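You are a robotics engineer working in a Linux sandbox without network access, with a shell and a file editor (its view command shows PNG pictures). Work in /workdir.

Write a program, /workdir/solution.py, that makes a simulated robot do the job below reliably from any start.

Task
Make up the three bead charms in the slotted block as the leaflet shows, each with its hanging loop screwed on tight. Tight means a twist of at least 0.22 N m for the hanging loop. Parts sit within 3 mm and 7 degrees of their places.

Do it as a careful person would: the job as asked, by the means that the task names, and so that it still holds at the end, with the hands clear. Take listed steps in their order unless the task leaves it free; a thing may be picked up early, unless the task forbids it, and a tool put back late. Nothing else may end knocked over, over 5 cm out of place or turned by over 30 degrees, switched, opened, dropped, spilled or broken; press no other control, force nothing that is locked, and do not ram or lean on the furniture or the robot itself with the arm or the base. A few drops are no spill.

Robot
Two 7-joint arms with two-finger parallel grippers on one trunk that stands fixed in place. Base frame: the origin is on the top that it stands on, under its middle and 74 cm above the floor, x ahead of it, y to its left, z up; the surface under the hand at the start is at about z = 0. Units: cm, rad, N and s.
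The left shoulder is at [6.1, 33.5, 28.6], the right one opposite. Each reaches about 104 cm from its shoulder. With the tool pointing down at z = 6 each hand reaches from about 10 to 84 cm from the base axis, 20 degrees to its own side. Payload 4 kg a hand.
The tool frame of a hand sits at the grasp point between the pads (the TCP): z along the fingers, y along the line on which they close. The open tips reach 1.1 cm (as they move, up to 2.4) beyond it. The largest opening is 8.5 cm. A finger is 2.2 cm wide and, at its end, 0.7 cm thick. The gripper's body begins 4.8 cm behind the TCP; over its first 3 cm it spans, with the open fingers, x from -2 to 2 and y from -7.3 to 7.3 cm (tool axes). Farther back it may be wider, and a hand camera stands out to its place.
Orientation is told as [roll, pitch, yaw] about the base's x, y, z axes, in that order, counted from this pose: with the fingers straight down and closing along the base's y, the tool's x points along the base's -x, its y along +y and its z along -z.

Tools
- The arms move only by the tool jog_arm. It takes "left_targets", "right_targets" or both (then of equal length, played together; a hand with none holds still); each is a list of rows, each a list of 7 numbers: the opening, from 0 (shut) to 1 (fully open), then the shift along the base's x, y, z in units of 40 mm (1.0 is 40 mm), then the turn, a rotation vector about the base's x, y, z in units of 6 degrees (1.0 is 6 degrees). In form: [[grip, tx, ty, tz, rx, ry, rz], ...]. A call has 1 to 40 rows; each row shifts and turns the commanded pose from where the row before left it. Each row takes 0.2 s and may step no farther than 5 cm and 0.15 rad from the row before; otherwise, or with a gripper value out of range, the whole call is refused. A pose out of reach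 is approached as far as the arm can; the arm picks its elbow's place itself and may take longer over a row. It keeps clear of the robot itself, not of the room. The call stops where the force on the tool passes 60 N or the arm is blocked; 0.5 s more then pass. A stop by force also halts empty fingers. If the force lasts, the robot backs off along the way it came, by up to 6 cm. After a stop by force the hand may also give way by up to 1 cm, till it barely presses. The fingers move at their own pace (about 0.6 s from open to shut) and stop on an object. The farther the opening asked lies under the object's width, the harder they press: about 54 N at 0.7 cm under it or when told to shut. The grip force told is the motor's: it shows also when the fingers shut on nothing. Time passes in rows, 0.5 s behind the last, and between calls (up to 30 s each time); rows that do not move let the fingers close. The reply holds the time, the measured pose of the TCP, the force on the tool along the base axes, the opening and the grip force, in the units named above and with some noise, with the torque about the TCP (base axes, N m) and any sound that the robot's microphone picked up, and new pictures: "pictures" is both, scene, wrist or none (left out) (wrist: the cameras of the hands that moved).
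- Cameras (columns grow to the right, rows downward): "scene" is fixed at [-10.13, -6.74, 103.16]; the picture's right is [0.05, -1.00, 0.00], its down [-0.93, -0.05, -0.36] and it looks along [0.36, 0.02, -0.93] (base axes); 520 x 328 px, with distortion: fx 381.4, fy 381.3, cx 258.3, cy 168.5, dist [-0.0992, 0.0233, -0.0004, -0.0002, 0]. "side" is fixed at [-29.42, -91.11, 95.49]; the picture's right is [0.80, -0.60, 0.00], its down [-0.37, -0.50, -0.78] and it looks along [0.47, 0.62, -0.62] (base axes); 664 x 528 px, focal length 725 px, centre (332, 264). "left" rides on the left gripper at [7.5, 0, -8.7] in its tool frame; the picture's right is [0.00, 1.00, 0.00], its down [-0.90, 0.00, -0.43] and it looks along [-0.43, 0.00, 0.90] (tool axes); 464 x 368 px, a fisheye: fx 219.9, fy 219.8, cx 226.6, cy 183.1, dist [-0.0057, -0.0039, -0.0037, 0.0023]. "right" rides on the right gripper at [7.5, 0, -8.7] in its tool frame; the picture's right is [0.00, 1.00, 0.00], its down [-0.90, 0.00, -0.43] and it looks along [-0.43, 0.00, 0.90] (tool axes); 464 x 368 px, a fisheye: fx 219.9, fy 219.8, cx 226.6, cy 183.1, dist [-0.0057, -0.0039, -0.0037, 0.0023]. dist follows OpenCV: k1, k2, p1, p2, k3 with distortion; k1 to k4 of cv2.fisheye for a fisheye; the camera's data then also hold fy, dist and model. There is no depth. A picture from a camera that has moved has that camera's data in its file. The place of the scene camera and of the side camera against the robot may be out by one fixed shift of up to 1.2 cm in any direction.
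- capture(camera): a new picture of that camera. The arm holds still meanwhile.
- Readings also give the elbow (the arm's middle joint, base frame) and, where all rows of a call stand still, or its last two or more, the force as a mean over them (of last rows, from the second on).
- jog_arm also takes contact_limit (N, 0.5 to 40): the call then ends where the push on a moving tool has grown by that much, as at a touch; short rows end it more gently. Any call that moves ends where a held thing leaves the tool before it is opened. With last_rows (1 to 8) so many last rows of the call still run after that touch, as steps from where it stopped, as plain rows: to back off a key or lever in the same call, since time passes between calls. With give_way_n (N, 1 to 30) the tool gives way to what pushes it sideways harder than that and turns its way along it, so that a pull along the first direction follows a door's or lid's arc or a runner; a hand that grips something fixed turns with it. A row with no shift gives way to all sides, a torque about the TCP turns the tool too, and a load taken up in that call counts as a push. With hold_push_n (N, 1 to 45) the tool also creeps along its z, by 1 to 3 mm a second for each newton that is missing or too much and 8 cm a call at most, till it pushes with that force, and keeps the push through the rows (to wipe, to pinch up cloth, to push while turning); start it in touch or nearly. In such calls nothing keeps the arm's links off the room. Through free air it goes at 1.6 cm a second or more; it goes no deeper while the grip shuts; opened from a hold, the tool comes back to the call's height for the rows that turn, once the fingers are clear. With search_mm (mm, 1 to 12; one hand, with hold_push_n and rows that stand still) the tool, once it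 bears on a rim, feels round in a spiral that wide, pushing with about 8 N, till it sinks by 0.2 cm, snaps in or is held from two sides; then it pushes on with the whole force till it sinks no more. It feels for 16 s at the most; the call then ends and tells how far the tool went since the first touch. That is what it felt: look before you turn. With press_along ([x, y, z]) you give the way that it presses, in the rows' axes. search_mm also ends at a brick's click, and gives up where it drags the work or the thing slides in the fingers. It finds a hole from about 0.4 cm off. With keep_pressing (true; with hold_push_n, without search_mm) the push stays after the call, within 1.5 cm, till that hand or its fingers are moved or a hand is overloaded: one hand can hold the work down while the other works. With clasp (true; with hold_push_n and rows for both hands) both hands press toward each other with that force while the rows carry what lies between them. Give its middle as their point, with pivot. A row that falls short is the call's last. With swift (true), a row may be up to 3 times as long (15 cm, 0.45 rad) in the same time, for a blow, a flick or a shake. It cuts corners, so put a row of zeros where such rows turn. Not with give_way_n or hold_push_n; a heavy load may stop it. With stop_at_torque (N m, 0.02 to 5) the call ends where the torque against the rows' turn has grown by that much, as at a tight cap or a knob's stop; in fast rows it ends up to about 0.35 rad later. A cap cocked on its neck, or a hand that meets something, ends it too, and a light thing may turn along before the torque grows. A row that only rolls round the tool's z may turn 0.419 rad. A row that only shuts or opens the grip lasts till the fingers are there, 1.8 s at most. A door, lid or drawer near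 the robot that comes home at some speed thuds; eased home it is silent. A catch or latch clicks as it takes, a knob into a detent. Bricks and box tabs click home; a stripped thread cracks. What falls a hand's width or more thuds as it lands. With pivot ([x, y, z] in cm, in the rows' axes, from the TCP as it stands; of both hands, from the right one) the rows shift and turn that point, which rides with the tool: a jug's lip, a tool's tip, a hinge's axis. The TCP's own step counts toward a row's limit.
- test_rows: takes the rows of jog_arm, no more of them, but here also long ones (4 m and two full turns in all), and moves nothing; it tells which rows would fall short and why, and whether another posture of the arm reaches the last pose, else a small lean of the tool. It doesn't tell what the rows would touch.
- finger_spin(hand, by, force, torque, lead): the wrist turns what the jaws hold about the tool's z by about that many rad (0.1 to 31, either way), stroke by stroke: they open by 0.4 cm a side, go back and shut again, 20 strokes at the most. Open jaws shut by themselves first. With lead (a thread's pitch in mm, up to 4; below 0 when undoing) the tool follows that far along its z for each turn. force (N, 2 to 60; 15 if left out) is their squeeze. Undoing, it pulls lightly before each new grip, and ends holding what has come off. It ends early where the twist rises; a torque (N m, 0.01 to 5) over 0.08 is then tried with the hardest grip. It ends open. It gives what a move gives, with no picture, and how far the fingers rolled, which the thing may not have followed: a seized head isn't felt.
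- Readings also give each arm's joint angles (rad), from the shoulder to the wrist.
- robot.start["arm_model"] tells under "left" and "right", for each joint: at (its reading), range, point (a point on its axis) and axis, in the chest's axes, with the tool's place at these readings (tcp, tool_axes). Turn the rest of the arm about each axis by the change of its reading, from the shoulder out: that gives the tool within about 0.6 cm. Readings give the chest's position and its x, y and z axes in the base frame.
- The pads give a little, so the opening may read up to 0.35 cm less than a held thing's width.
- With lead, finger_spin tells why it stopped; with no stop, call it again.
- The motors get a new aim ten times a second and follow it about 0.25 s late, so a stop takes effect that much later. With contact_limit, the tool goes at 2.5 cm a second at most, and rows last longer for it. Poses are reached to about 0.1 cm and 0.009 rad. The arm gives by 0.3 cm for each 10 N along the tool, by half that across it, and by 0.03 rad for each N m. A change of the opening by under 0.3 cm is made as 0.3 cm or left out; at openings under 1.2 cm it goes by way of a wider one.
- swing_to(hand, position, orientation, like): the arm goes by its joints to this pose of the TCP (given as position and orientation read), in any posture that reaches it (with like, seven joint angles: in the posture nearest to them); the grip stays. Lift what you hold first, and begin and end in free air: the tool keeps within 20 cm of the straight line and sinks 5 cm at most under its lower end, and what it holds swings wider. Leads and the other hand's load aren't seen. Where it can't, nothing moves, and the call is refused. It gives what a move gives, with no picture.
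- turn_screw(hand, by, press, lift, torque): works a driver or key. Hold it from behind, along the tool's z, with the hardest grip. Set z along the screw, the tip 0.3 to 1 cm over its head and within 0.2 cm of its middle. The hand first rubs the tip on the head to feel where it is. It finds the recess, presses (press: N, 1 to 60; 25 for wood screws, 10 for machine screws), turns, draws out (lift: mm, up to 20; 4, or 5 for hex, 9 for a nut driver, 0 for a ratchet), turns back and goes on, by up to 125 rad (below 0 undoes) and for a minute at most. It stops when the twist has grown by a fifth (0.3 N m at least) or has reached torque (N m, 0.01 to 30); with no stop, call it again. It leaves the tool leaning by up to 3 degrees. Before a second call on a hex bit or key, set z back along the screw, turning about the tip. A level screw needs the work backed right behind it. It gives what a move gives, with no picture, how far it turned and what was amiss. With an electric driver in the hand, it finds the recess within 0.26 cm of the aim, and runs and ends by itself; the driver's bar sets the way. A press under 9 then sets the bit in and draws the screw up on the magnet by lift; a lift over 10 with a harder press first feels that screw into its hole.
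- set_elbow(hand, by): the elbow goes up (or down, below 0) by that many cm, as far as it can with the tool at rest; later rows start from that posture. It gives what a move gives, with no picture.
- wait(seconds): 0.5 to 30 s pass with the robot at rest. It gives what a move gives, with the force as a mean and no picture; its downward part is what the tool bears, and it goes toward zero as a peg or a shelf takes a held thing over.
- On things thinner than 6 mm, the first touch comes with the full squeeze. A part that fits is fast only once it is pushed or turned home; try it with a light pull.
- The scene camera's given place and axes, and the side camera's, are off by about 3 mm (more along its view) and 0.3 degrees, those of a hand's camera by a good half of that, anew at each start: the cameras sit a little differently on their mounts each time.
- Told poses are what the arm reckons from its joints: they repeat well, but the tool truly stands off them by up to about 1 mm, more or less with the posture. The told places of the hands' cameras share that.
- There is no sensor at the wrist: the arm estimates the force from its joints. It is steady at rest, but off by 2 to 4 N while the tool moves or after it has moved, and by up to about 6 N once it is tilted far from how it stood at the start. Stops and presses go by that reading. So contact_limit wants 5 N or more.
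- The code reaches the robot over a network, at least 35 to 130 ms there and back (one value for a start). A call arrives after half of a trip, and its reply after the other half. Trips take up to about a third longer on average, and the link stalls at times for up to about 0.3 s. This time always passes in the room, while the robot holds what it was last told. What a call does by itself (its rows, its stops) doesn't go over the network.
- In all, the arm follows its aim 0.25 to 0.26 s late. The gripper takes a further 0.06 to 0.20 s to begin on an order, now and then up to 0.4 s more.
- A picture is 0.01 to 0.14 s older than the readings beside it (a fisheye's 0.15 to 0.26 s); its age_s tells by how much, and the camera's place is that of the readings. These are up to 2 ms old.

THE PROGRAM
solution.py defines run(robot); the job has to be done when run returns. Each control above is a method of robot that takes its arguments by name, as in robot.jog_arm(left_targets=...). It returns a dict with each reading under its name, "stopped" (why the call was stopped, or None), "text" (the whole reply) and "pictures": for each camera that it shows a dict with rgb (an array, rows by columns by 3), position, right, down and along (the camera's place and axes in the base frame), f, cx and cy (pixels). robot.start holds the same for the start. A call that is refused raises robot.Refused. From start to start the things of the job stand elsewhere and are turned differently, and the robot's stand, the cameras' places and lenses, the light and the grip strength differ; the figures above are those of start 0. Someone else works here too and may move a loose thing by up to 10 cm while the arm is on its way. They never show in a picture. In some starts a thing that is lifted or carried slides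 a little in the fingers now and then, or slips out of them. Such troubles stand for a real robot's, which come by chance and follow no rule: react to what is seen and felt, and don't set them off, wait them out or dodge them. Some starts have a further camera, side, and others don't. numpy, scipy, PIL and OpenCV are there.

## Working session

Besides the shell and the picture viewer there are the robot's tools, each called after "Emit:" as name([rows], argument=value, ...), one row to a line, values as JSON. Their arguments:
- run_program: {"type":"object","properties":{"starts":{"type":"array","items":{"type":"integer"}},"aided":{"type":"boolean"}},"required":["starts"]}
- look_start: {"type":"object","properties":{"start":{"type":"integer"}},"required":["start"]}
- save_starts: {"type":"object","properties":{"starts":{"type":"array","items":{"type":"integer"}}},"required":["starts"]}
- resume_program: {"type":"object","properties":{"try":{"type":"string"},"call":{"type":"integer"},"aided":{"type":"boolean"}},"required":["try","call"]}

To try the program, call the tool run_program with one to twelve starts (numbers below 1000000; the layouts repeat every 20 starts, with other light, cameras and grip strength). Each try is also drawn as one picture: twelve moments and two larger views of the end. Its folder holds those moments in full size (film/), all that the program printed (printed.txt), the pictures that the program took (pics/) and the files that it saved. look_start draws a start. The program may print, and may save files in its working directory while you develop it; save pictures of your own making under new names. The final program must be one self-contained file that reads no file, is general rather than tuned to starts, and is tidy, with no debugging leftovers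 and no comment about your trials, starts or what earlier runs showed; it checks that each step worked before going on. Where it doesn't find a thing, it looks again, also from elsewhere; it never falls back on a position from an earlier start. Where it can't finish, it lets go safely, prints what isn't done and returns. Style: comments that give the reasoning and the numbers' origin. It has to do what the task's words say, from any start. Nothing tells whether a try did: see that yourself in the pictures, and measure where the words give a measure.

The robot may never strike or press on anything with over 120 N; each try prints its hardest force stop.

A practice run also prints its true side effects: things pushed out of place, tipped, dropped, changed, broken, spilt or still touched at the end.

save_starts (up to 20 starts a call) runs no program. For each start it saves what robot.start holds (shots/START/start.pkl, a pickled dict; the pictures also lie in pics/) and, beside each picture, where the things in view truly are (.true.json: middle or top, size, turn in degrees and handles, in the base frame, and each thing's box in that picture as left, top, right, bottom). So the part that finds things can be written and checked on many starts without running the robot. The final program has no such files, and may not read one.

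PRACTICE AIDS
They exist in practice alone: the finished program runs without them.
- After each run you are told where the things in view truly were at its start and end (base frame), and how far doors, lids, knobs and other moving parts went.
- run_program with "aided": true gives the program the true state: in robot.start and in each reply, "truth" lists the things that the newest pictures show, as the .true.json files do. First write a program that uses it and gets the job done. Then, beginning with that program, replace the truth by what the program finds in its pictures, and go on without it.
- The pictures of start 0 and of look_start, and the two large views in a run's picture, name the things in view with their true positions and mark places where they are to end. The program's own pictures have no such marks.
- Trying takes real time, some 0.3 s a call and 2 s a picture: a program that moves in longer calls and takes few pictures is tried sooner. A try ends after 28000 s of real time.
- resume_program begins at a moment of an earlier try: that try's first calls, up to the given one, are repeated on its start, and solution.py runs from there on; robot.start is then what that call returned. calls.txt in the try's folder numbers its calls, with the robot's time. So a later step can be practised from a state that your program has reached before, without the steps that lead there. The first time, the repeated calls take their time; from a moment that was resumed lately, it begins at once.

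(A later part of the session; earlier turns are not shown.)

Emit:
run_program(starts=[4,5,9,12,13,14,15,16,17,18,19], aided=true)

```text
start 4: the program ran to its end; ended at 1583 s after 976 calls; force stops 0; side effects: none; picture: runs/029_start4/film.png
truly, at the start (base frame, cm): charm bar middle [29.7, 44.0, 2.2], turned -87.0 degrees; dark wooden bead middle [26.7, -12.6, 1.2], turned 160.0 degrees; confetti bead middle [21.2, -7.8, 1.8], turned -180.0 degrees; spacer disc middle [32.2, -17.4, 1.0], turned -160.0 degrees; confetti bead middle [22.3, -33.8, 1.3], turned 161.0 degrees; charm bar middle [30.1, 38.2, 2.2], turned -87.0 degrees; dark wooden bead middle [22.8, -16.7, 1.2], turned 169.0 degrees; confetti bead middle [32.2, -12.6, 1.8], turned -130.0 degrees; spacer disc middle [26.7, -7.8, 1.0], turned -110.0 degrees; confetti bead middle [26.7, -22.2, 1.8], turned -90.0 degrees; charm bar middle [30.4, 32.4, 2.2], turned -87.0 degrees; dark wooden bead middle [32.2, -22.2, 1.2], turned -100.0 degrees; confetti bead middle [26.7, -17.4, 1.8], turned -80.0 degrees; spacer disc middle [21.2, -12.6, 1.0], turned -60.0 degrees; confetti bead middle [32.2, -7.8, 1.8], turned -40.0 degrees; hanging loop middle [21.1, 43.5, 1.9], turned -62.0 degrees
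truly, at the end (base frame, cm): charm bar middle [27.7, 11.0, 6.3], turned -91.0 degrees; dark wooden bead middle [27.7, 17.5, 4.5], turned -168.0 degrees; confetti bead middle [27.7, 17.6, 6.4], turned 140.0 degrees; spacer disc middle [27.7, 17.6, 8.1], turned -162.0 degrees; confetti bead middle [27.7, 17.6, 9.8], turned -132.0 degrees; charm bar middle [27.7, 17.5, 6.3], turned -91.0 degrees; dark wooden bead middle [27.7, 11.0, 4.5], turned 163.0 degrees; confetti bead middle [27.6, 11.0, 6.4], turned -122.0 degrees; spacer disc middle [27.7, 4.6, 8.1], turned -113.0 degrees; confetti bead middle [27.6, 11.0, 9.8], turned -102.0 degrees; charm bar middle [27.7, 4.5, 6.3], turned -92.0 degrees; dark wooden bead middle [27.7, 4.5, 4.5], turned -99.0 degrees; confetti bead middle [27.7, 4.6, 6.4], turned -83.0 degrees; spacer disc middle [27.6, 11.0, 8.1], turned -51.0 degrees; confetti bead middle [27.7, 4.6, 9.8], turned -104.0 degrees; hanging loop middle [27.7, 4.6, 12.6], turned 88.0 degrees
sim 1583.1 real 2700 views 94 0 []

start 5: the program ran to its end; ended at 1692 s after 1006 calls; force stops 0; side effects: none; picture: runs/029_start5/film.png
truly, at the start (base frame, cm): charm bar middle [32.9, 32.8, 2.2], turned -99.0 degrees; dark wooden bead middle [27.1, -21.7, 1.2], turned 163.0 degrees; confetti bead middle [21.4, -17.2, 1.8], turned -177.0 degrees; spacer disc middle [32.8, -26.3, 1.0], turned -157.0 degrees; confetti bead middle [22.1, -31.6, 1.8], turned -137.0 degrees; charm bar middle [32.0, 27.1, 2.2], turned -99.0 degrees; dark wooden bead middle [21.0, -43.9, 0.7], turned 21.0 degrees; confetti bead middle [32.6, -21.5, 1.8], turned -127.0 degrees; spacer disc middle [26.9, -17.0, 1.0], turned -107.0 degrees; confetti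 bead middle [27.6, -31.3, 1.8], turned -87.0 degrees; charm bar middle [31.0, 21.3, 2.2], turned -99.0 degrees; dark wooden bead middle [33.1, -31.1, 1.2], turned -97.0 degrees; confetti bead middle [27.3, -26.5, 1.8], turned -77.0 degrees; spacer disc middle [21.6, -22.0, 1.0], turned -57.0 degrees; confetti bead middle [32.4, -16.7, 1.8], turned -37.0 degrees; hanging loop middle [24.4, 34.2, 1.9], turned -74.0 degrees
truly, at the end (base frame, cm): charm bar middle [27.7, 7.5, 6.3], turned -93.0 degrees; dark wooden bead middle [27.7, 7.5, 4.5], turned -172.0 degrees; confetti bead middle [27.7, 7.4, 6.4], turned -179.0 degrees; spacer disc middle [27.7, 1.1, 8.1], turned -152.0 degrees; confetti bead middle [27.7, 7.4, 9.8], turned -153.0 degrees; charm bar middle [27.7, 1.0, 6.3], turned -93.0 degrees; dark wooden bead middle [27.7, -5.5, 4.5], turned 23.0 degrees; confetti bead middle [27.6, 1.1, 6.4], turned -161.0 degrees; spacer disc middle [27.7, -5.5, 8.1], turned -100.0 degrees; confetti bead middle [27.7, 1.1, 9.8], turned -101.0 degrees; charm bar middle [27.7, -5.5, 6.3], turned -93.0 degrees; dark wooden bead middle [27.8, 1.0, 4.5], turned 164.0 degrees; confetti bead middle [27.6, -5.5, 6.4], turned -20.0 degrees; spacer disc middle [27.7, 7.4, 8.1], turned -40.0 degrees; confetti bead middle [27.7, -5.5, 9.8], turned -55.0 degrees; hanging loop middle [27.7, -5.5, 12.6], turned -93.0 degrees
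sim 1691.7 real 2787 views 96 1 ['232s the left tool went since the first touch: [0.17, -0.17, -0.02]']

start 9: the program ran to its end; ended at 1654 s after 1009 calls; force stops 0; side effects: none; picture: runs/029_start9/film.png
truly, at the start (base frame, cm): charm bar middle [32.5, 38.5, 2.2], turned -94.0 degrees; dark wooden bead middle [26.7, -17.6, 1.2], turned 160.0 degrees; confetti bead middle [21.2, -12.8, 1.8], turned -180.0 degrees; spacer disc middle [32.2, -22.4, 1.0], turned -160.0 degrees; confetti bead middle [21.2, -27.2, 1.8], turned -140.0 degrees; charm bar middle [32.1, 32.6, 2.2], turned -94.0 degrees; dark wooden bead middle [21.1, -35.0, 0.7], turned -166.0 degrees; confetti bead middle [32.2, -17.6, 1.8], turned -130.0 degrees; spacer disc middle [26.7, -12.8, 1.0], turned -110.0 degrees; confetti bead middle [26.7, -27.2, 1.8], turned -90.0 degrees; charm bar middle [31.6, 26.8, 2.2], turned -94.0 degrees; dark wooden bead middle [32.2, -27.2, 1.2], turned -100.0 degrees; confetti bead middle [26.7, -22.4, 1.8], turned -80.0 degrees; spacer disc middle [21.2, -17.6, 1.0], turned -60.0 degrees; confetti bead middle [32.2, -12.8, 1.8], turned -40.0 degrees; hanging loop middle [23.9, 39.1, 1.9], turned -69.0 degrees
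truly, at the end (base frame, cm): charm bar middle [27.7, 6.0, 6.3], turned -93.0 degrees; dark wooden bead middle [27.7, 12.5, 4.5], turned -177.0 degrees; confetti bead middle [27.6, 12.4, 6.4], turned -174.0 degrees; spacer disc middle [27.8, -0.5, 8.1], turned -149.0 degrees; confetti bead middle [27.6, 12.5, 9.8], turned -166.0 degrees; charm bar middle [27.7, 12.5, 6.3], turned -92.0 degrees; dark wooden bead middle [27.7, -0.5, 4.5], turned -178.0 degrees; confetti bead middle [27.6, 5.9, 6.4], turned -125.0 degrees; spacer disc middle [27.7, 6.0, 8.1], turned -107.0 degrees; confetti bead middle [27.6, 5.9, 9.8], turned -106.0 degrees; charm bar middle [27.7, -0.5, 6.3], turned -93.0 degrees; dark wooden bead middle [27.7, 5.9, 4.5], turned 24.0 degrees; confetti bead middle [27.7, -0.5, 6.4], turned -24.0 degrees; spacer disc middle [27.6, 12.4, 8.1], turned -53.0 degrees; confetti bead middle [27.8, -0.5, 9.8], turned -28.0 degrees; hanging loop middle [27.7, -0.6, 12.6], turned -93.0 degrees
sim 1654.0 real 2774 views 96 1 ['229s the left tool went since the first touch: [-0.27, -0.12, -1.81] |']

start 12: the program ran to its end; ended at 1782 s after 1016 calls; force stops 0; side effects: none; picture: runs/029_start12/film.png
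truly, at the start (base frame, cm): charm bar middle [32.5, 32.3, 2.2], turned -97.0 degrees; dark wooden bead middle [26.7, -22.6, 1.2], turned 160.0 degrees; confetti bead middle [21.2, -17.8, 1.8], turned -180.0 degrees; spacer disc middle [32.2, -27.4, 1.0], turned -160.0 degrees; confetti bead middle [20.3, -41.5, 1.3], turned 20.0 degrees; charm bar middle [31.7, 26.5, 2.2], turned -97.0 degrees; dark wooden bead middle [21.2, -27.4, 1.2], turned -150.0 degrees; confetti bead middle [32.2, -22.6, 1.8], turned -130.0 degrees; spacer disc middle [26.7, -17.8, 1.0], turned -110.0 degrees; confetti bead middle [26.7, -32.2, 1.8], turned -90.0 degrees; charm bar middle [31.0, 20.7, 2.2], turned -97.0 degrees; dark wooden bead middle [32.2, -32.2, 1.2], turned -100.0 degrees; confetti bead middle [26.7, -27.4, 1.8], turned -80.0 degrees; spacer disc middle [21.2, -22.6, 1.0], turned -60.0 degrees; confetti bead middle [32.2, -17.8, 1.8], turned -40.0 degrees; hanging loop middle [23.9, 33.4, 1.9], turned -72.0 degrees
truly, at the end (base frame, cm): charm bar middle [27.8, 7.5, 6.3], turned -93.0 degrees; dark wooden bead middle [27.8, 7.5, 4.5], turned -169.0 degrees; confetti bead middle [27.8, 7.5, 6.4], turned -167.0 degrees; spacer disc middle [27.8, -5.5, 8.1], turned -40.0 degrees; confetti bead middle [27.8, 7.5, 9.8], turned 108.0 degrees; charm bar middle [27.8, 1.0, 6.3], turned -92.0 degrees; dark wooden bead middle [27.8, 1.1, 4.5], turned -101.0 degrees; confetti bead middle [27.7, 1.1, 6.4], turned -111.0 degrees; spacer disc middle [27.7, 1.1, 8.1], turned -78.0 degrees; confetti bead middle [27.7, 1.0, 9.8], turned 23.0 degrees; charm bar middle [27.7, -5.5, 6.3], turned -92.0 degrees; dark wooden bead middle [27.7, -5.5, 4.5], turned -109.0 degrees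; confetti bead middle [27.7, -5.6, 6.4], turned -16.0 degrees; spacer disc middle [27.8, 7.5, 8.1], turned -32.0 degrees; confetti bead middle [27.7, -5.5, 9.8], turned 85.0 degrees; hanging loop middle [27.7, -5.6, 12.6], turned -91.0 degrees
sim 1781.6 real 3000 views 97 2 ['170s the left tool went since the first touch: [0.19, 0.22, -0.03]', '234s the left tool went since the first touch: [-0.23, -0.04, -1.82] |']

start 13: the program ran to its end; ended at 1606 s after 973 calls; force stops 0; side effects: none; picture: runs/029_start13/film.png
truly, at the start (base frame, cm): charm bar middle [32.3, 36.1, 2.2], turned -97.0 degrees; dark wooden bead middle [26.7, -17.6, 1.2], turned 160.0 degrees; confetti bead middle [21.2, -12.8, 1.8], turned -180.0 degrees; spacer disc middle [32.2, -22.4, 1.0], turned -160.0 degrees; confetti bead middle [21.2, -27.2, 1.8], turned -140.0 degrees; charm bar middle [31.6, 30.3, 2.2], turned -97.0 degrees; dark wooden bead middle [21.2, -22.4, 1.2], turned -150.0 degrees; confetti bead middle [32.2, -17.6, 1.8], turned -130.0 degrees; spacer disc middle [26.7, -12.8, 1.0], turned -110.0 degrees; confetti bead middle [26.7, -27.2, 1.8], turned -90.0 degrees; charm bar middle [30.9, 24.5, 2.2], turned -97.0 degrees; dark wooden bead middle [32.2, -27.2, 1.2], turned -100.0 degrees; confetti bead middle [26.7, -22.4, 1.8], turned -80.0 degrees; spacer disc middle [21.2, -17.6, 1.0], turned -60.0 degrees; confetti bead middle [32.2, -12.8, 1.8], turned -40.0 degrees; hanging loop middle [23.7, 37.1, 1.9], turned -72.0 degrees
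truly, at the end (base frame, cm): charm bar middle [27.7, 12.5, 6.3], turned -93.0 degrees; dark wooden bead middle [27.7, 12.6, 4.5], turned -132.0 degrees; confetti bead middle [27.8, 12.6, 6.4], turned -174.0 degrees; spacer disc middle [27.6, 6.1, 8.1], turned -152.0 degrees; confetti bead middle [27.7, 12.5, 9.8], turned -45.0 degrees; charm bar middle [27.7, 6.1, 6.3], turned -91.0 degrees; dark wooden bead middle [27.7, 6.1, 4.5], turned -131.0 degrees; confetti bead middle [27.6, 6.0, 6.4], turned 169.0 degrees; spacer disc middle [27.7, -0.6, 8.1], turned -161.0 degrees; confetti bead middle [27.7, 6.1, 9.8], turned -102.0 degrees; charm bar middle [27.7, -0.5, 6.3], turned -91.0 degrees; dark wooden bead middle [27.7, -0.6, 4.5], turned -144.0 degrees; confetti bead middle [27.7, -0.5, 6.4], turned -82.0 degrees; spacer disc middle [27.7, 12.5, 8.1], turned -47.0 degrees; confetti bead middle [27.7, -0.6, 9.8], turned -102.0 degrees; hanging loop middle [27.7, 6.0, 12.6], turned -91.0 degrees
sim 1606.1 real 2752 views 92 0 []

start 14: the program ran to its end; ended at 1651 s after 1001 calls; force stops 0; side effects: none; picture: runs/029_start14/film.png
truly, at the start (base frame, cm): charm bar middle [31.5, 21.5, 2.2], turned -87.0 degrees; dark wooden bead middle [26.7, -32.6, 1.2], turned 160.0 degrees; confetti bead middle [21.2, -27.8, 1.8], turned -180.0 degrees; spacer disc middle [32.2, -37.4, 1.0], turned -160.0 degrees; confetti bead middle [21.2, -42.2, 1.8], turned -140.0 degrees; charm bar middle [31.9, 15.6, 2.2], turned -87.0 degrees; dark wooden bead middle [22.1, -55.7, 0.7], turned -40.0 degrees; confetti bead middle [32.2, -32.6, 1.8], turned -130.0 degrees; spacer disc middle [26.7, -27.8, 1.0], turned -110.0 degrees; confetti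 bead middle [26.7, -42.2, 1.8], turned -90.0 degrees; charm bar middle [32.2, 9.8, 2.2], turned -87.0 degrees; dark wooden bead middle [32.2, -42.2, 1.2], turned -100.0 degrees; confetti bead middle [26.7, -37.4, 1.8], turned -80.0 degrees; spacer disc middle [21.2, -32.6, 1.0], turned -60.0 degrees; confetti bead middle [32.2, -27.8, 1.8], turned -40.0 degrees; hanging loop middle [22.9, 20.9, 1.9], turned -62.0 degrees
truly, at the end (base frame, cm): charm bar middle [27.7, -2.5, 6.3], turned -93.0 degrees; dark wooden bead middle [27.7, -2.4, 4.5], turned -151.0 degrees; confetti bead middle [27.7, -2.4, 6.4], turned 138.0 degrees; spacer disc middle [27.6, -15.5, 8.1], turned -74.0 degrees; confetti bead middle [27.6, -2.5, 9.8], turned -4.0 degrees; charm bar middle [27.7, -9.0, 6.3], turned -93.0 degrees; dark wooden bead middle [27.6, -15.5, 4.5], turned 46.0 degrees; confetti bead middle [27.6, -9.0, 6.4], turned 125.0 degrees; spacer disc middle [27.6, -9.0, 8.1], turned -95.0 degrees; confetti bead middle [27.7, -9.0, 9.8], turned 46.0 degrees; charm bar middle [27.7, -15.5, 6.3], turned -93.0 degrees; dark wooden bead middle [27.7, -9.0, 4.5], turned -17.0 degrees; confetti bead middle [27.6, -15.4, 6.4], turned 164.0 degrees; spacer disc middle [27.7, -2.5, 8.1], turned -13.0 degrees; confetti bead middle [27.6, -15.5, 9.8], turned -10.0 degrees; hanging loop middle [27.7, -9.1, 12.6], turned -93.0 degrees
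sim 1650.8 real 2806 views 95 2 ['swing refused', '278s the left tool went since the first touch: [-0.26, 0.03, -1.82] | ']

start 15: the program ran to its end; ended at 3602 s after 2148 calls; force stops 4, the hardest at 86 N; side effects: none; picture: runs/029_start15/film.png
truly, at the start (base frame, cm): charm bar middle [36.6, 34.8, 2.2], turned -87.0 degrees; dark wooden bead middle [31.7, -22.6, 1.2], turned 160.0 degrees; confetti bead middle [26.2, -17.8, 1.8], turned -180.0 degrees; spacer disc middle [37.2, -27.4, 1.0], turned -160.0 degrees; confetti bead middle [27.0, -32.2, 1.8], turned -4.0 degrees; charm bar middle [36.8, 28.9, 2.2], turned -87.0 degrees; dark wooden bead middle [24.0, -43.0, 0.7], turned 129.0 degrees; confetti bead middle [37.2, -22.6, 1.8], turned -130.0 degrees; spacer disc middle [31.7, -17.8, 1.0], turned -110.0 degrees; confetti bead middle [31.7, -32.2, 1.8], turned -90.0 degrees; charm bar middle [37.1, 23.1, 2.2], turned -87.0 degrees; dark wooden bead middle [37.2, -32.2, 1.2], turned -100.0 degrees; confetti bead middle [31.7, -27.4, 1.8], turned -80.0 degrees; spacer disc middle [26.2, -22.6, 1.0], turned -60.0 degrees; confetti bead middle [37.2, -17.8, 1.8], turned -40.0 degrees; hanging loop middle [27.9, 34.3, 1.9], turned -62.0 degrees
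truly, at the end (base frame, cm): charm bar middle [28.6, -0.7, 6.3], turned -64.0 degrees; dark wooden bead middle [25.7, 5.0, 4.5], turned -128.0 degrees; confetti bead middle [25.7, 5.0, 6.4], turned -150.0 degrees; spacer disc middle [31.0, -6.7, 8.1], turned -33.0 degrees; confetti bead middle [52.9, -61.0, 1.3], turned 150.0 degrees; charm bar middle [25.7, 5.1, 6.3], turned -64.0 degrees; dark wooden bead middle [31.1, -6.6, 4.5], turned 139.0 degrees; confetti bead middle [28.5, -0.7, 6.4], turned 156.0 degrees; spacer disc middle [28.5, -0.7, 8.1], turned -72.0 degrees; confetti bead middle [52.9, -53.1, 1.4], turned 177.0 degrees; charm bar middle [31.1, -6.6, 6.3], turned -64.0 degrees; dark wooden bead middle [28.5, -0.7, 4.5], turned 12.0 degrees; confetti bead middle [31.1, -6.6, 6.4], turned -43.0 degrees; spacer disc middle [25.7, 5.0, 8.1], turned 13.0 degrees; confetti bead middle [50.4, 0.7, 1.3], turned 59.0 degrees; hanging loop middle [18.7, 53.8, 1.9], turned -61.0 degrees
(self.robot.jog_arm(**{self.side + '_targets': targets}, pictures='none', **options))
  File "solution.py", line 1545, in take
    if NOW[0]>LIMIT[0]: LIMIT[0]=1e9; raise RuntimeError('dev time cap')
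                                      ^^^^^^^^^^^^^^^^^^^^^^^^^^^^^^^^^^
RuntimeError: dev time cap

sim 3601.5 real 3538 views 301 46 ['888s Setback blue1: it has to be put down upright and within reach', '952s the left upper arm leant on something, up to 16 N', '954s the left upper arm leant on something, up to 14 N | stopped in ro', '955s Setback blue1: the right arm did not get to [31.7  5.8 20. ]', '1007s Astray blue1: the rod is not to be seen']

start 16: the program ran to its end; ended at 1579 s after 969 calls; force stops 0; side effects: none; picture: runs/029_start16/film.png
truly, at the start (base frame, cm): charm bar middle [30.0, 33.2, 2.2], turned -84.0 degrees; dark wooden bead middle [26.7, -22.6, 1.2], turned 160.0 degrees; confetti bead middle [21.2, -17.8, 1.8], turned -180.0 degrees; spacer disc middle [32.2, -27.4, 1.0], turned -160.0 degrees; confetti bead middle [21.2, -32.2, 1.8], turned -140.0 degrees; charm bar middle [30.6, 27.4, 2.2], turned -84.0 degrees; dark wooden bead middle [21.2, -27.4, 1.2], turned -150.0 degrees; confetti bead middle [32.2, -22.6, 1.8], turned -130.0 degrees; spacer disc middle [26.7, -17.8, 1.0], turned -110.0 degrees; confetti bead middle [26.7, -32.2, 1.8], turned -90.0 degrees; charm bar middle [31.1, 21.6, 2.2], turned -84.0 degrees; dark wooden bead middle [32.2, -32.2, 1.2], turned -100.0 degrees; confetti bead middle [26.7, -27.4, 1.8], turned -80.0 degrees; spacer disc middle [21.2, -22.6, 1.0], turned -60.0 degrees; confetti bead middle [32.2, -17.8, 1.8], turned -40.0 degrees; hanging loop middle [21.4, 32.3, 1.9], turned -59.0 degrees
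truly, at the end (base frame, cm): charm bar middle [27.7, 7.5, 6.3], turned -91.0 degrees; dark wooden bead middle [27.7, 7.5, 4.5], turned -178.0 degrees; confetti bead middle [27.8, 7.6, 6.4], turned -178.0 degrees; spacer disc middle [27.7, -5.4, 8.1], turned -163.0 degrees; confetti bead middle [27.8, 7.6, 9.8], turned -45.0 degrees; charm bar middle [27.7, 1.0, 6.3], turned -92.0 degrees; dark wooden bead middle [27.7, 1.0, 4.5], turned -121.0 degrees; confetti bead middle [27.7, 1.1, 6.4], turned -122.0 degrees; spacer disc middle [27.7, 1.1, 8.1], turned -92.0 degrees; confetti bead middle [27.7, 1.1, 9.8], turned -103.0 degrees; charm bar middle [27.7, -5.4, 6.3], turned -92.0 degrees; dark wooden bead middle [27.6, -5.5, 4.5], turned -155.0 degrees; confetti bead middle [27.7, -5.4, 6.4], turned -43.0 degrees; spacer disc middle [27.8, 7.5, 8.1], turned -34.0 degrees; confetti bead middle [27.8, -5.4, 9.8], turned -54.0 degrees; hanging loop middle [27.7, 0.9, 12.6], turned -92.0 degrees
sim 1579.3 real 2738 views 91 0 []

start 17: the program ran to its end; ended at 1697 s after 993 calls; force stops 0; side effects: none; picture: runs/029_start17/film.png
truly, at the start (base frame, cm): charm bar middle [31.1, 26.4, 2.2], turned -95.0 degrees; dark wooden bead middle [26.7, -27.6, 1.2], turned 160.0 degrees; confetti bead middle [21.2, -22.8, 1.8], turned -180.0 degrees; spacer disc middle [32.2, -32.4, 1.0], turned -160.0 degrees; confetti bead middle [22.0, -46.9, 1.3], turned -12.0 degrees; charm bar middle [30.6, 20.6, 2.2], turned -95.0 degrees; dark wooden bead middle [21.8, -34.5, 1.2], turned -28.0 degrees; confetti bead middle [32.2, -27.6, 1.8], turned -130.0 degrees; spacer disc middle [26.7, -22.8, 1.0], turned -110.0 degrees; confetti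 bead middle [26.7, -37.2, 1.8], turned -90.0 degrees; charm bar middle [30.1, 14.8, 2.2], turned -95.0 degrees; dark wooden bead middle [32.2, -37.2, 1.2], turned -100.0 degrees; confetti bead middle [26.7, -32.4, 1.8], turned -80.0 degrees; spacer disc middle [21.2, -27.6, 1.0], turned -60.0 degrees; confetti bead middle [32.2, -22.8, 1.8], turned -40.0 degrees; hanging loop middle [22.4, 27.0, 1.9], turned -70.0 degrees
truly, at the end (base frame, cm): charm bar middle [27.7, 2.5, 6.3], turned -93.0 degrees; dark wooden bead middle [27.6, 2.5, 4.5], turned -154.0 degrees; confetti bead middle [27.6, 2.6, 6.4], turned 152.0 degrees; spacer disc middle [27.6, -10.5, 8.1], turned -63.0 degrees; confetti bead middle [27.7, 2.6, 9.8], turned 89.0 degrees; charm bar middle [27.7, -4.0, 6.3], turned -92.0 degrees; dark wooden bead middle [27.7, -4.1, 4.5], turned 33.0 degrees; confetti bead middle [27.7, -4.1, 6.4], turned -33.0 degrees; spacer disc middle [27.7, -4.1, 8.1], turned -94.0 degrees; confetti bead middle [27.7, -4.1, 9.8], turned -4.0 degrees; charm bar middle [27.7, -10.4, 6.3], turned -93.0 degrees; dark wooden bead middle [27.7, -10.5, 4.5], turned -17.0 degrees; confetti bead middle [27.6, -10.4, 6.4], turned -33.0 degrees; spacer disc middle [27.6, 2.5, 8.1], turned -19.0 degrees; confetti bead middle [27.6, -10.5, 9.8], turned 57.0 degrees; hanging loop middle [27.7, -4.1, 12.6], turned -93.0 degrees
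sim 1697.4 real 2837 views 95 0 []

start 18: the program ran to its end; ended at 2665 s after 1543 calls; force stops 11, the hardest at 114 N; side effects: none; picture: runs/029_start18/film.png
truly, at the start (base frame, cm): charm bar middle [31.4, 31.8, 2.2], turned -95.0 degrees; dark wooden bead middle [26.7, -22.6, 1.2], turned 160.0 degrees; confetti bead middle [21.2, -17.8, 1.8], turned -180.0 degrees; spacer disc middle [32.2, -27.4, 1.0], turned -160.0 degrees; confetti bead middle [21.2, -32.2, 1.8], turned -140.0 degrees; charm bar middle [30.8, 25.9, 2.2], turned -95.0 degrees; dark wooden bead middle [22.7, -39.7, 0.7], turned 10.0 degrees; confetti bead middle [32.2, -22.6, 1.8], turned -130.0 degrees; spacer disc middle [26.7, -17.8, 1.0], turned -110.0 degrees; confetti bead middle [26.7, -32.2, 1.8], turned -90.0 degrees; charm bar middle [30.3, 20.1, 2.2], turned -95.0 degrees; dark wooden bead middle [32.2, -32.2, 1.2], turned -100.0 degrees; confetti bead middle [26.7, -27.4, 1.8], turned -80.0 degrees; spacer disc middle [21.2, -22.6, 1.0], turned -60.0 degrees; confetti bead middle [32.2, -17.8, 1.8], turned -40.0 degrees; hanging loop middle [22.7, 32.5, 1.9], turned -70.0 degrees
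truly, at the end (base frame, cm): charm bar middle [16.8, -9.6, 6.3], turned -59.0 degrees; dark wooden bead middle [16.8, -9.4, 4.5], turned -150.0 degrees; confetti bead middle [16.8, -9.7, 6.4], turned -145.0 degrees; spacer disc middle [53.0, -57.1, 0.5], turned 122.0 degrees; confetti bead middle [53.0, -49.1, 1.3], turned 167.0 degrees; charm bar middle [20.2, -14.5, 6.3], turned -59.0 degrees; dark wooden bead middle [23.6, -20.1, 4.5], turned 12.0 degrees; confetti bead middle [20.2, -14.5, 6.4], turned -92.0 degrees; spacer disc middle [20.2, -14.5, 8.1], turned -61.0 degrees; confetti bead middle [52.9, -61.1, 1.3], turned 172.0 degrees; charm bar middle [23.6, -20.0, 6.3], turned -59.0 degrees; dark wooden bead middle [20.2, -14.5, 4.5], turned -79.0 degrees; confetti bead middle [23.6, -20.1, 6.5], turned -19.0 degrees; spacer disc middle [16.7, -9.9, 8.1], turned -11.0 degrees; confetti bead middle [27.1, -28.5, 1.8], turned -33.0 degrees; hanging loop middle [19.9, 38.6, 1.9], turned -56.0 degrees
Not done: charm 3 from its part 4 (spacer) on, as the rod is not to be seen
Not done: charm 1 from its part 5 (blue) on, as it has slid in the fingers
Not done: charm 2 from its part 5 (purple) on, as the left arm did not get to [20.2  7.5 10.1]
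sim 2665.0 real 3903 views 167 51 ['217s the left tool went since the first touch: [-0.28, 0.03, -1.81] | ', '843s Setback spacer3: it has slid in the fingers', '895s Setback spacer3: it has slid in the fingers', '949s Astray spacer3: the rod is not to be seen', '1020s Astray spacer3: the rod is not to be seen']

start 19: the program ran to its end; ended at 1561 s after 966 calls; force stops 0; side effects: none; picture: runs/029_start19/film.png
truly, at the start (base frame, cm): charm bar middle [36.8, 36.4, 2.2], turned -86.0 degrees; dark wooden bead middle [32.9, -19.8, 1.2], turned 157.0 degrees; confetti bead middle [27.6, -14.8, 1.8], turned 177.0 degrees; spacer disc middle [38.2, -24.8, 1.0], turned -163.0 degrees; confetti bead middle [27.0, -29.1, 1.8], turned -143.0 degrees; charm bar middle [37.2, 30.5, 2.2], turned -86.0 degrees; dark wooden bead middle [25.7, -39.2, 0.7], turned 77.0 degrees; confetti bead middle [38.4, -20.0, 1.8], turned -133.0 degrees; spacer disc middle [33.1, -15.0, 1.0], turned -113.0 degrees; confetti bead middle [32.5, -29.4, 1.8], turned -93.0 degrees; charm bar middle [37.7, 24.7, 2.2], turned -86.0 degrees; dark wooden bead middle [38.0, -29.6, 1.2], turned -103.0 degrees; confetti bead middle [32.7, -24.6, 1.8], turned -83.0 degrees; spacer disc middle [27.4, -19.6, 1.0], turned -63.0 degrees; confetti bead middle [38.6, -15.2, 1.8], turned -43.0 degrees; hanging loop middle [28.2, 35.6, 1.9], turned -61.0 degrees
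truly, at the end (base frame, cm): charm bar middle [32.7, 12.5, 6.3], turned -93.0 degrees; dark wooden bead middle [32.8, 12.5, 4.5], turned -180.0 degrees; confetti bead middle [32.8, 12.5, 6.4], turned 135.0 degrees; spacer disc middle [32.6, -0.5, 8.1], turned 95.0 degrees; confetti bead middle [32.7, 12.5, 9.8], turned -156.0 degrees; charm bar middle [32.7, 6.0, 6.3], turned -93.0 degrees; dark wooden bead middle [32.7, -0.6, 4.5], turned 57.0 degrees; confetti bead middle [32.7, 5.9, 6.4], turned 120.0 degrees; spacer disc middle [32.7, 12.5, 8.1], turned -114.0 degrees; confetti bead middle [32.7, 5.9, 9.8], turned 35.0 degrees; charm bar middle [32.7, -0.5, 6.3], turned -93.0 degrees; dark wooden bead middle [32.6, 6.0, 4.5], turned 145.0 degrees; confetti bead middle [32.6, -0.5, 6.4], turned -25.0 degrees; spacer disc middle [32.7, 5.9, 8.1], turned -31.0 degrees; confetti bead middle [32.7, -0.5, 9.8], turned -54.0 degrees; hanging loop middle [32.7, 5.9, 12.6], turned -93.0 degrees
sim 1561.2 real 2730 views 93 0 []
```

```bash
cd /workdir && awk '/===== blue1/,0' runs/029_start15/log.txt | head -60 | cut -c1-250
```

```text
[846s v68] ===== blue1 837r
[851s v69] look fetch/find/view_down/view_from r [ 24.65 -25.93  15.41] [-165.   -0.    0.] q[ 21   0   0 140   1  39  -6] F[-2.1 -0.2 -1.2] o3.12
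[851s v69]    beads [('purple', 32, -32, 3.4), ('blue', 27, -32, 2.7), ('orange', 37, -18, 2.0), ('spacer', 46, -34, 1.4), ('dark', 36, -10, 1.3)]
[862s v70] look find/examine_bead/view_down/view_from r [ 28.88 -24.91   6.43] [75.  0. -0.] q[  19   22    0  142    0   16 -124] F[-1.8  3.7 -0.9] o3.12
[862s v70]    beads [('blue', 27, -32, 3.5)]
[862s v70]    round 0.15
[862s v70]    hole examine_bead [-0.5 -0.4  0. ] 0.65
[862s v70]    hole find_axis [-0.46 -0.38 -0.02] 0.66
[862s v70] found blue <[ 27.5  -31.76   1.55] z[-0.4, -0.32, 0.86] h-141> true-est [-0.5  -0.44  0.25] tilt 0 yaw -4.0
[881s v70]    ! fetch/feel/send r [ 27.83 -31.5    3.02] [-140.  -18.    0.] q[ 16  34   2 134  14  28  12] F[-0.9 -0.2 -1.1] o3.65 stopped in row 13 (right hand): CONTACT
[882s v70]    ! fetch/feel/send r [ 27.83 -31.5    3.02] [-140.  -18.    0.] q[ 16  34   2 134  14  29  12] F[-0.9 -0.5 -0.2] o3.65 stopped in row 2 (right hand): CONTACT
[886s v70]    shut fetch/lift 2.67
[888s v70] lifted r [ 27.74 -31.45   7.3 ] [-140.  -18.    0.] q[ 14  27   0 133  13  38  14] F[-1.7  1.3 -2.3] o2.67 held <[0.05 0.   1.45] z[-0.75, -0.01, -0.66] h1> true-est [-0.54 -0.4  -0.1 ] tilt 0 yaw -4.0
[888s v70] !!! Setback thread_bead/fetch it has to be put down upright and within reach
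[895s v71] look put_down/free_spot/view_down/view_from r [ 45.62 -55.05  10.47] [180.   0.   0.] q[-29  33   0 102   0  45  29] F[-0.6  2.7 -0.4] o2.67
[895s v71] free spot [ 53.   -61.03   0.  ]
[912s v71]    ! let_go/feel/send r [ 52.31 -60.89   2.69] [-15. -30.  -0.] q[ -55   47  -25  117  -28  -10 -124] F[-1.1  2.7 -1. ] o2.67 stopped in row 20 (right hand): CONTACT
[913s v71]    ! let_go/feel/send r [ 52.3  -60.88   2.69] [-15. -30.  -0.] q[ -55   47  -25  117  -28  -10 -124] F[-0.9  3.1 -1.3] o2.67 stopped in row 3 (right hand): CONTACT
[915s v71] let go r [ 52.3  -60.89   6.71] [-15. -30.   0.] q[ -53   40  -21  116  -31   -3 -124] F[-1.4  2.6 -1.6] o3.67
[926s v72] look fetch/find/view_down/view_from r [ 46.64 -57.37  15.5 ] [150.   0.   0.] q[-31  31   0  94   0  55   1] F[-1.   4.   0.5] o3.67
[926s v72]    beads [('blue', 54, -61, 1.8), ('dark', 67, -51, 1.0)]
[930s v73] look find/examine_bead/view_down/view_from r [ 47.46 -57.85   6.4 ] [150.   0.   0.] q[-31  40   1  98   0  42   1] F[-1.2  0.7  0.8] o3.67
[930s v73]    beads [('blue', 54, -61, 2.6)]
[930s v73]    round 0.18
[930s v73]    hole examine_bead [-0.02 -0.03  0.  ] 0.50
[930s v73] found blue <[ 53.86 -61.27   2.17] z[0.0, 0.0, 1.0] h0> true-est [ 0.04 -0.03 -0.87] tilt 0 yaw 121.0
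[939s v73]    ! fetch/feel/send r [ 54.13 -61.57   2.38] [130.   3.   0.] q[-27  50   6  85  -6  43 -15] F[-2.2  3.1 -0.5] o3.67 stopped in row 13 (right hand): CONTACT
[941s v73]    ! fetch/feel/send r [ 54.15 -61.61   2.38] [130.   3.   0.] q[-27  50   7  85  -6  43 -15] F[-1.4  2.5 -0.9] o3.67 stopped in row 2 (right hand): CONTACT
[945s v73]    shut fetch/lift 2.65
[946s v73] lifted r [ 54.11 -61.59   6.86] [130.   3.   0.] q[-26  46   7  84  -6  48 -15] F[-1.5  1.4 -1.4] o2.65 held <[-0.56  0.    1.49] z[0.05, -0.0, -1.0] h-230> true-est [ 0.    0.02 -0.04] tilt 0 yaw 121.0
[952s v73]    ! travel/cross/swing r [33.36  5.47 20.32] [-132.    4.   -1.] q[56 25  2 95 -1 56 -5] F[21.9  1.9  0.5] o2.65 the left upper arm leant on something, up to 16 N
[954s v73]    ! swing/go/send r [33.43  5.5  20.33] [-135.    4.   -1.] q[55 25  2 95 -2 56 -7] F[6.4 3.7 0.3] o2.65 the left upper arm leant on something, up to 14 N | stopped in row 2 (right hand): the arm was blocked (hand on something outside); t
[955s v73]    ! swing/go/send r [33.6   5.85 20.37] [-135.    4.   -1.] q[55 25  2 94 -1 56 -8] F[ 1.8  4.2 -2.8] o2.65 the left upper arm leant on something, up to 8 N | stopped in row 4 (right hand): CONTACT
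[955s v73] !!! Setback cross/swing/go the right arm did not get to [31.7  5.8 20. ]
[962s v74] look put_down/free_spot/view_down/view_from r [ 45.7  -55.01  10.48] [180.   0.   0.] q[-29  33   1 102   0  45  30] F[ 0.   2.2 -1.6] o2.65
[962s v74] free spot [ 53.   -61.03   0.  ]
[973s v74]    ! let_go/feel/send r [ 53.44 -61.24   2.86] [150.   3.  -0.] q[-31  49   1  87  -1  41   2] F[-3.5  2.9 -0.5] o2.65 stopped in row 20 (right hand): CONTACT
[974s v74]    ! let_go/feel/send r [ 53.45 -61.25   2.86] [150.   3.  -0.] q[-31  49   1  87  -1  41   2] F[-3.5  3.2 -0.4] o2.65 stopped in row 3 (right hand): CONTACT
[977s v74] let go r [ 53.42 -61.22   6.81] [150.   3.  -0.] q[-30  45   1  86  -1  46   2] F[-3.1  0.8 -1.2] o3.6
[980s v75] look fetch/find/view_down/view_from r [ 46.57 -57.46  15.46] [150.   0.   0.] q[-30  31   1  94  -1  54   2] F[-0.6  0.5 -2.9] o3.6
[980s v75]    beads [('blue', 53, -61, 1.7), ('dark', 66, -50, 1.1)]
[983s v76] look find/examine_bead/view_down/view_from r [ 46.68 -57.35   6.44] [150.  -0.  -0.] q[-30  39   1  99  -1  41   2] F[-2.1  4.6 -0.8] o3.6
[983s v76]    beads [('blue', 53, -61, 2.7)]
[983s v76]    round 0.23
[983s v76]    hole examine_bead [ 0.   -0.01  0.  ] 0.55
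[983s v76] found blue <[ 53.1  -61.04   2.17] z[0.0, 0.0, 1.0] h0> true-est [-0.    0.04 -0.87] tilt 0 yaw 140.0
[993s v76]    ! fetch/feel/send r [ 53.43 -61.48   2.4 ] [130.   3.  -0.] q[-27  49   7  87  -7  41 -14] F[-0.7  1.8 -0.8] o3.6 stopped in row 2 (right hand): CONTACT
[998s v76]    shut fetch/lift 2.65
[999s v76] lifted r [ 53.34 -61.34   6.89] [130.   3.   0.] q[-26  45   8  86  -6  47 -15] F[-2.7  2.7 -1.2] o2.65 held <[-0.48  0.    1.55] z[0.05, 0.0, -1.0] h-230> true-est [ 0.02  0.04 -0.11] tilt 0 yaw 140.0
[1006s v76] hold true-est [-0.01 -0.05 -0.07] tilt 0 yaw -110.0
[1007s v77] look thread_bead/check_hold r [31.69  5.69 16.65] [-120.    3.    0.] q[55 27 -1 99  1 51  3] F[-0.5  1.8 -1.3] o2.65
[1007s v77]    hole check_hold [0.01 0.02 0.  ] 0.63
[1007s v77] !!! Astray thread_bead the rod is not to be seen
[1015s v78] look put_down/free_spot/view_down/view_from r [ 45.64 -54.99  10.45] [-180.    0.    0.] q[-29  33   0 102   0  45  30] F[-1.3  0.7  0.1] o2.65
[1015s v78] free spot [ 53.   -61.03   0.  ]
[1025s v78]    ! let_go/feel/send r [ 53.32 -61.18   2.95] [150.   3.   0.] q[-30  49   2  87  -2  41   2] F[-3.6  2.6  0. ] o2.65 stopped in row 19 (right hand): CONTACT
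[1027s v78]    ! let_go/feel/send r [ 53.33 -61.18   2.95] [150.   3.   0.] q[-30  49   2  87  -2  41   2] F[-3.   2.  -0.1] o2.65 stopped in row 3 (right hand): CONTACT
[1029s v78] let go r [ 53.33 -61.19   7.  ] [150.   3.   0.] q[-30  45   2  86  -2  46   2] F[-2.8  1.4 -1.9] o3.6
[1040s v78]    ! cross/go/send l [26.47  7.5  12.2 ] [121.   3.  -1.] q[ 52  18   0 127   2  33   5] F[ 0.6  4.  12.9] o2.05 stopped in row 3 (left hand): the force on the tool passed its limit at 61 N (the readings are from after the stop); the comm
[1040s v78] !!! Setback travel/cross/go the left arm did not get to [25.3  7.6 10.1]
```

```bash
cd /workdir && awk '/===== spacer2/,0' runs/029_start18/log.txt | head -56 | cut -c1-250
```

```text
[741s v55] ===== spacer2 728r
[749s v56] look fetch/find/view_down/view_from r [ 24.65 -31.32  15.2 ] [-105.    0.    0.] q[  8  -1   3 143   0  39  70] F[1.7 0.5 2.9] o3.08
[749s v56]    beads [('blue', 21, -32, 3.4), ('purple', 27, -32, 3.3), ('orange', 32, -18, 1.8), ('spacer', 27, -18, 4.5), ('spacer', 32, -27, 3.8), ('spacer', 35, -17, 1.4), ('spacer', 40, -31, 1.2)]
[762s v57] look find/examine_bead/view_down/view_from r [ 21.4  -12.52   6.15] [135.   0.  -0.] q[  52   23   -1  140    2   16 -100] F[ 0.5 -0.4  2.5] o3.08
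[762s v57]    beads [('spacer', 27, -18, 4.6)]
[762s v57]    round 0.38
[762s v57]    hole examine_bead [-0.    0.01  0.  ] 0.80
[762s v57] found spacer <[ 26.7  -17.72   0.98] z[0.0, 0.0, 1.0] h0> true-est [ 0.   -0.08  0.03] tilt 0 yaw -110.0
[778s v57]    ! fetch/feel/send r [ 26.28 -18.1    2.91] [-140.   -3.    0.] q[ 37  31   1 140   1  13   3] F[0.  0.6 2.7] o3.08 stopped in row 13 (right hand): CONTACT
[779s v57]    ! fetch/feel/send r [ 26.31 -18.07   2.91] [-140.   -3.    0.] q[ 37  31   0 139   1  13   3] F[0.7 0.9 1.1] o3.08 stopped in row 2 (right hand): CONTACT
[782s v57]    shut fetch/lift 2.16
[784s v57] lifted r [ 26.36 -17.94   7.18] [-140.   -3.    0.] q[ 37  22   0 137   1  24   3] F[0.3 0.8 0.4] o2.16 held <[0.42 0.   2.18] z[-0.05, 0.0, -1.0] h-140> true-est [ 0.01 -0.04 -0.08] tilt 0 yaw -110.0
[788s v57] hold true-est [ 0.01 -0.07 -0.12] tilt 0 yaw -88.0
[789s v58] look thread_bead/check_hold r [26.34 -1.39 16.48] [-120.   -3.    0.] q[ 56  21  -2 109   1  52   2] F[0.6 0.3 2.4] o2.16
[789s v58]    hole check_hold [0.05 0.1  0.  ] 0.73
[801s v59] look thread_bead r [26.35 -1.31 16.5 ] [-120.   -3.    0.] q[ 55  22  -3 109   2  53   1] F[1.2 1.8 0.8] o3.16
[801s v59]    change thread_bead 0.319
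[801s v59] ===== spacer3 794r
[808s v60] look fetch/find/view_down/view_from r [ 24.63 -31.26  15.21] [-104.    0.    0.] q[  6  -1   1 143   0  39  71] F[1.6 0.2 1. ] o3.16
[808s v60]    beads [('purple', 27, -32, 3.4), ('blue', 21, -32, 3.3), ('orange', 32, -18, 1.8), ('spacer', 32, -27, 3.4), ('spacer', 35, -17, 1.4), ('spacer', 40, -36, 1.0)]
[812s v61] look find/examine_bead/view_down/view_from r [ 30.18 -34.61   6.19] [-105.   -0.    0.] q[ -1  22   3 143  -3  15  82] F[0.5 0.9 3. ] o3.16
[812s v61]    beads [('spacer', 32, -28, 4.7)]
[812s v61]    round 0.39
[812s v61]    hole examine_bead [ 0. -0.  0.] 0.80
[812s v61] found spacer <[ 32.23 -27.36   0.98] z[0.0, 0.0, 1.0] h0> true-est [-0.03 -0.04  0.03] tilt 0 yaw -160.0
[830s v61]    ! fetch/feel/send r [ 32.17 -27.34   2.84] [130.   0.   0.] q[ 13  31   1 140   0  10 -63] F[0.5 1.3 3.3] o3.16 stopped in row 13 (right hand): CONTACT
[831s v61]    ! fetch/feel/send r [ 32.23 -27.33   2.83] [130.   0.   0.] q[ 13  31   1 140   1  10 -62] F[0.7 1.6 2.2] o3.16 stopped in row 2 (right hand): CONTACT
[834s v61]    shut fetch/lift 2.20
[836s v61] lifted r [ 32.24 -27.35   7.06] [130.   0.   0.] q[ 13  22   1 138   0  20 -62] F[0.6 0.9 0.4] o2.2 held <[0.01 0.   2.05] z[0.01, 0.0, -1.0] h-230> true-est [-0.06 -0.03 -0.11] tilt 0 yaw -160.0
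[837s v61]    SLID spacer disc [ 0.07  0.04 -0.9 ] tilt 0 yaw -158.00 at [32.2, -27.5, 18.8] r [ 32.23 -27.38  20.06] [130.   0.   0.] q[ 13   3   1 126   0  51 -63] F[0.7 1.5 0.8] o2.16
[842s v61] hold true-est [-0.01 -0.07  1.  ] tilt 0 yaw -56.0
[843s v61]    SLID spacer disc [-0.12 -0.06 -0.24] tilt 0 yaw -56.00 at [26.1, -7.4, 15.3] r [26.1  -7.34 16.32] [-130.    1.   -0.] q[ 50  14  -1 121   0  45  -2] F[0.4 0.3 1.6] o2.16
[843s v62] look thread_bead/check_hold r [26.1  -7.34 16.32] [-130.    1.   -0.] q[ 50  14  -1 121   0  45  -2] F[0.4 0.3 1.6] o2.16
[843s v62]    hole check_hold [-0.5  -0.59 -0.  ] 0.71
[843s v62] !!! Setback thread_bead/check_hold it has slid in the fingers
[851s v63] look put_down/free_spot/view_down/view_from r [ 45.49 -54.87  10.22] [-180.    0.    0.] q[-29  33   0 102   0  44  30] F[-0.3  1.1  1.8] o2.16
[851s v63] free spot [ 53.   -61.01   0.  ]
[864s v63]    ! let_go/feel/send r [ 52.98 -61.02   2.44] [120.   0.   0.] q[-30  50   2  84  -1  46 -28] F[-0.4  1.3  2.8] o2.16 stopped in row 24 (right hand): CONTACT
[865s v63]    ! let_go/feel/send r [ 53.06 -61.09   2.42] [120.  -0.  -0.] q[-30  50   1  84  -2  45 -27] F[0.  1.8 1.9] o2.16 stopped in row 2 (right hand): CONTACT
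[868s v63] let go r [ 53.02 -61.05   6.47] [120.   0.  -0.] q[-30  46   1  83  -2  50 -27] F[0.9 0.4 0.6] o3.2
[871s v64] look fetch/find/view_down/view_from r [ 46.43 -57.15  15.05] [150.   0.   0.] q[-34  31  -5  95   4  54  -3] F[0.6 0.9 0.4] o3.2
[871s v64]    beads [('spacer', 53, -61, 4.5), ('spacer', 65, -59, 1.1)]
[874s v65] look find/examine_bead/view_down/view_from r [ 46.52 -57.03   6.13] [150.   0.   0.] q[-34  40  -4 100   5  40  -3] F[0.2 0.6 0.1] o3.2
[874s v65]    beads [('spacer', 53, -61, 4.6)]
[874s v65]    round 0.32
[874s v65]    hole examine_bead [-0.02  0.04  0.  ] 0.78
[874s v65] found spacer <[ 52.99 -60.86   0.98] z[0.0, 0.0, 1.0] h0> true-est [-0.09 -0.04 -0.47] tilt 0 yaw -162.0
[883s v65]    ! fetch/feel/send r [ 52.97 -60.86   2.38] [130.   0.   0.] q[-31  50   0  85   0  45 -19] F[0.7 0.7 2.8] o2.72 stopped in row 14 (right hand): CONTACT
[884s v65]    ! fetch/feel/send r [ 52.97 -60.88   2.34] [130.   0.   0.] q[-31  50   0  85   0  45 -19] F[1.  0.6 1.2] o3.12 stopped in row 2 (right hand): CONTACT
[886s v65]    shut fetch/lift 2.20
[887s v65] lifted r [ 53.02 -60.87   6.51] [130.   0.   0.] q[-30  46   1  83   0  50 -19] F[1.6 0.8 0.5] o2.2 held <[-0.01  0.    2.07] z[0.0, 0.0, -1.0] h-230> true-est [-0.02 -0.03 -0.04] tilt 0 yaw -162.0
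[893s v65]    SLID spacer disc [ 0.31 -0.03 -0.26] tilt 40 yaw -55.00 at [26.3, -7.1, 18.1] r [26.09 -7.34 19.95] [-130.    0.    0.] q[ 50  10  -2 117   1  53  -3] F[ 1.1 -0.5  0.9] o2.24
[894s v65] hold true-est [0.18 0.25 0.2 ] tilt 40 yaw -56.0
[895s v66] look thread_bead/check_hold r [26.14 -7.34 16.4 ] [-130.    0.   -0.] q[ 50  14  -3 121   1  45  -3] F[1.2 1.1 1.7] o2.24
[895s v66]    hole check_hold [-0.35 -0.25 -0.  ] 0.16
[895s v66] !!! Setback thread_bead/check_hold it has slid in the fingers
```

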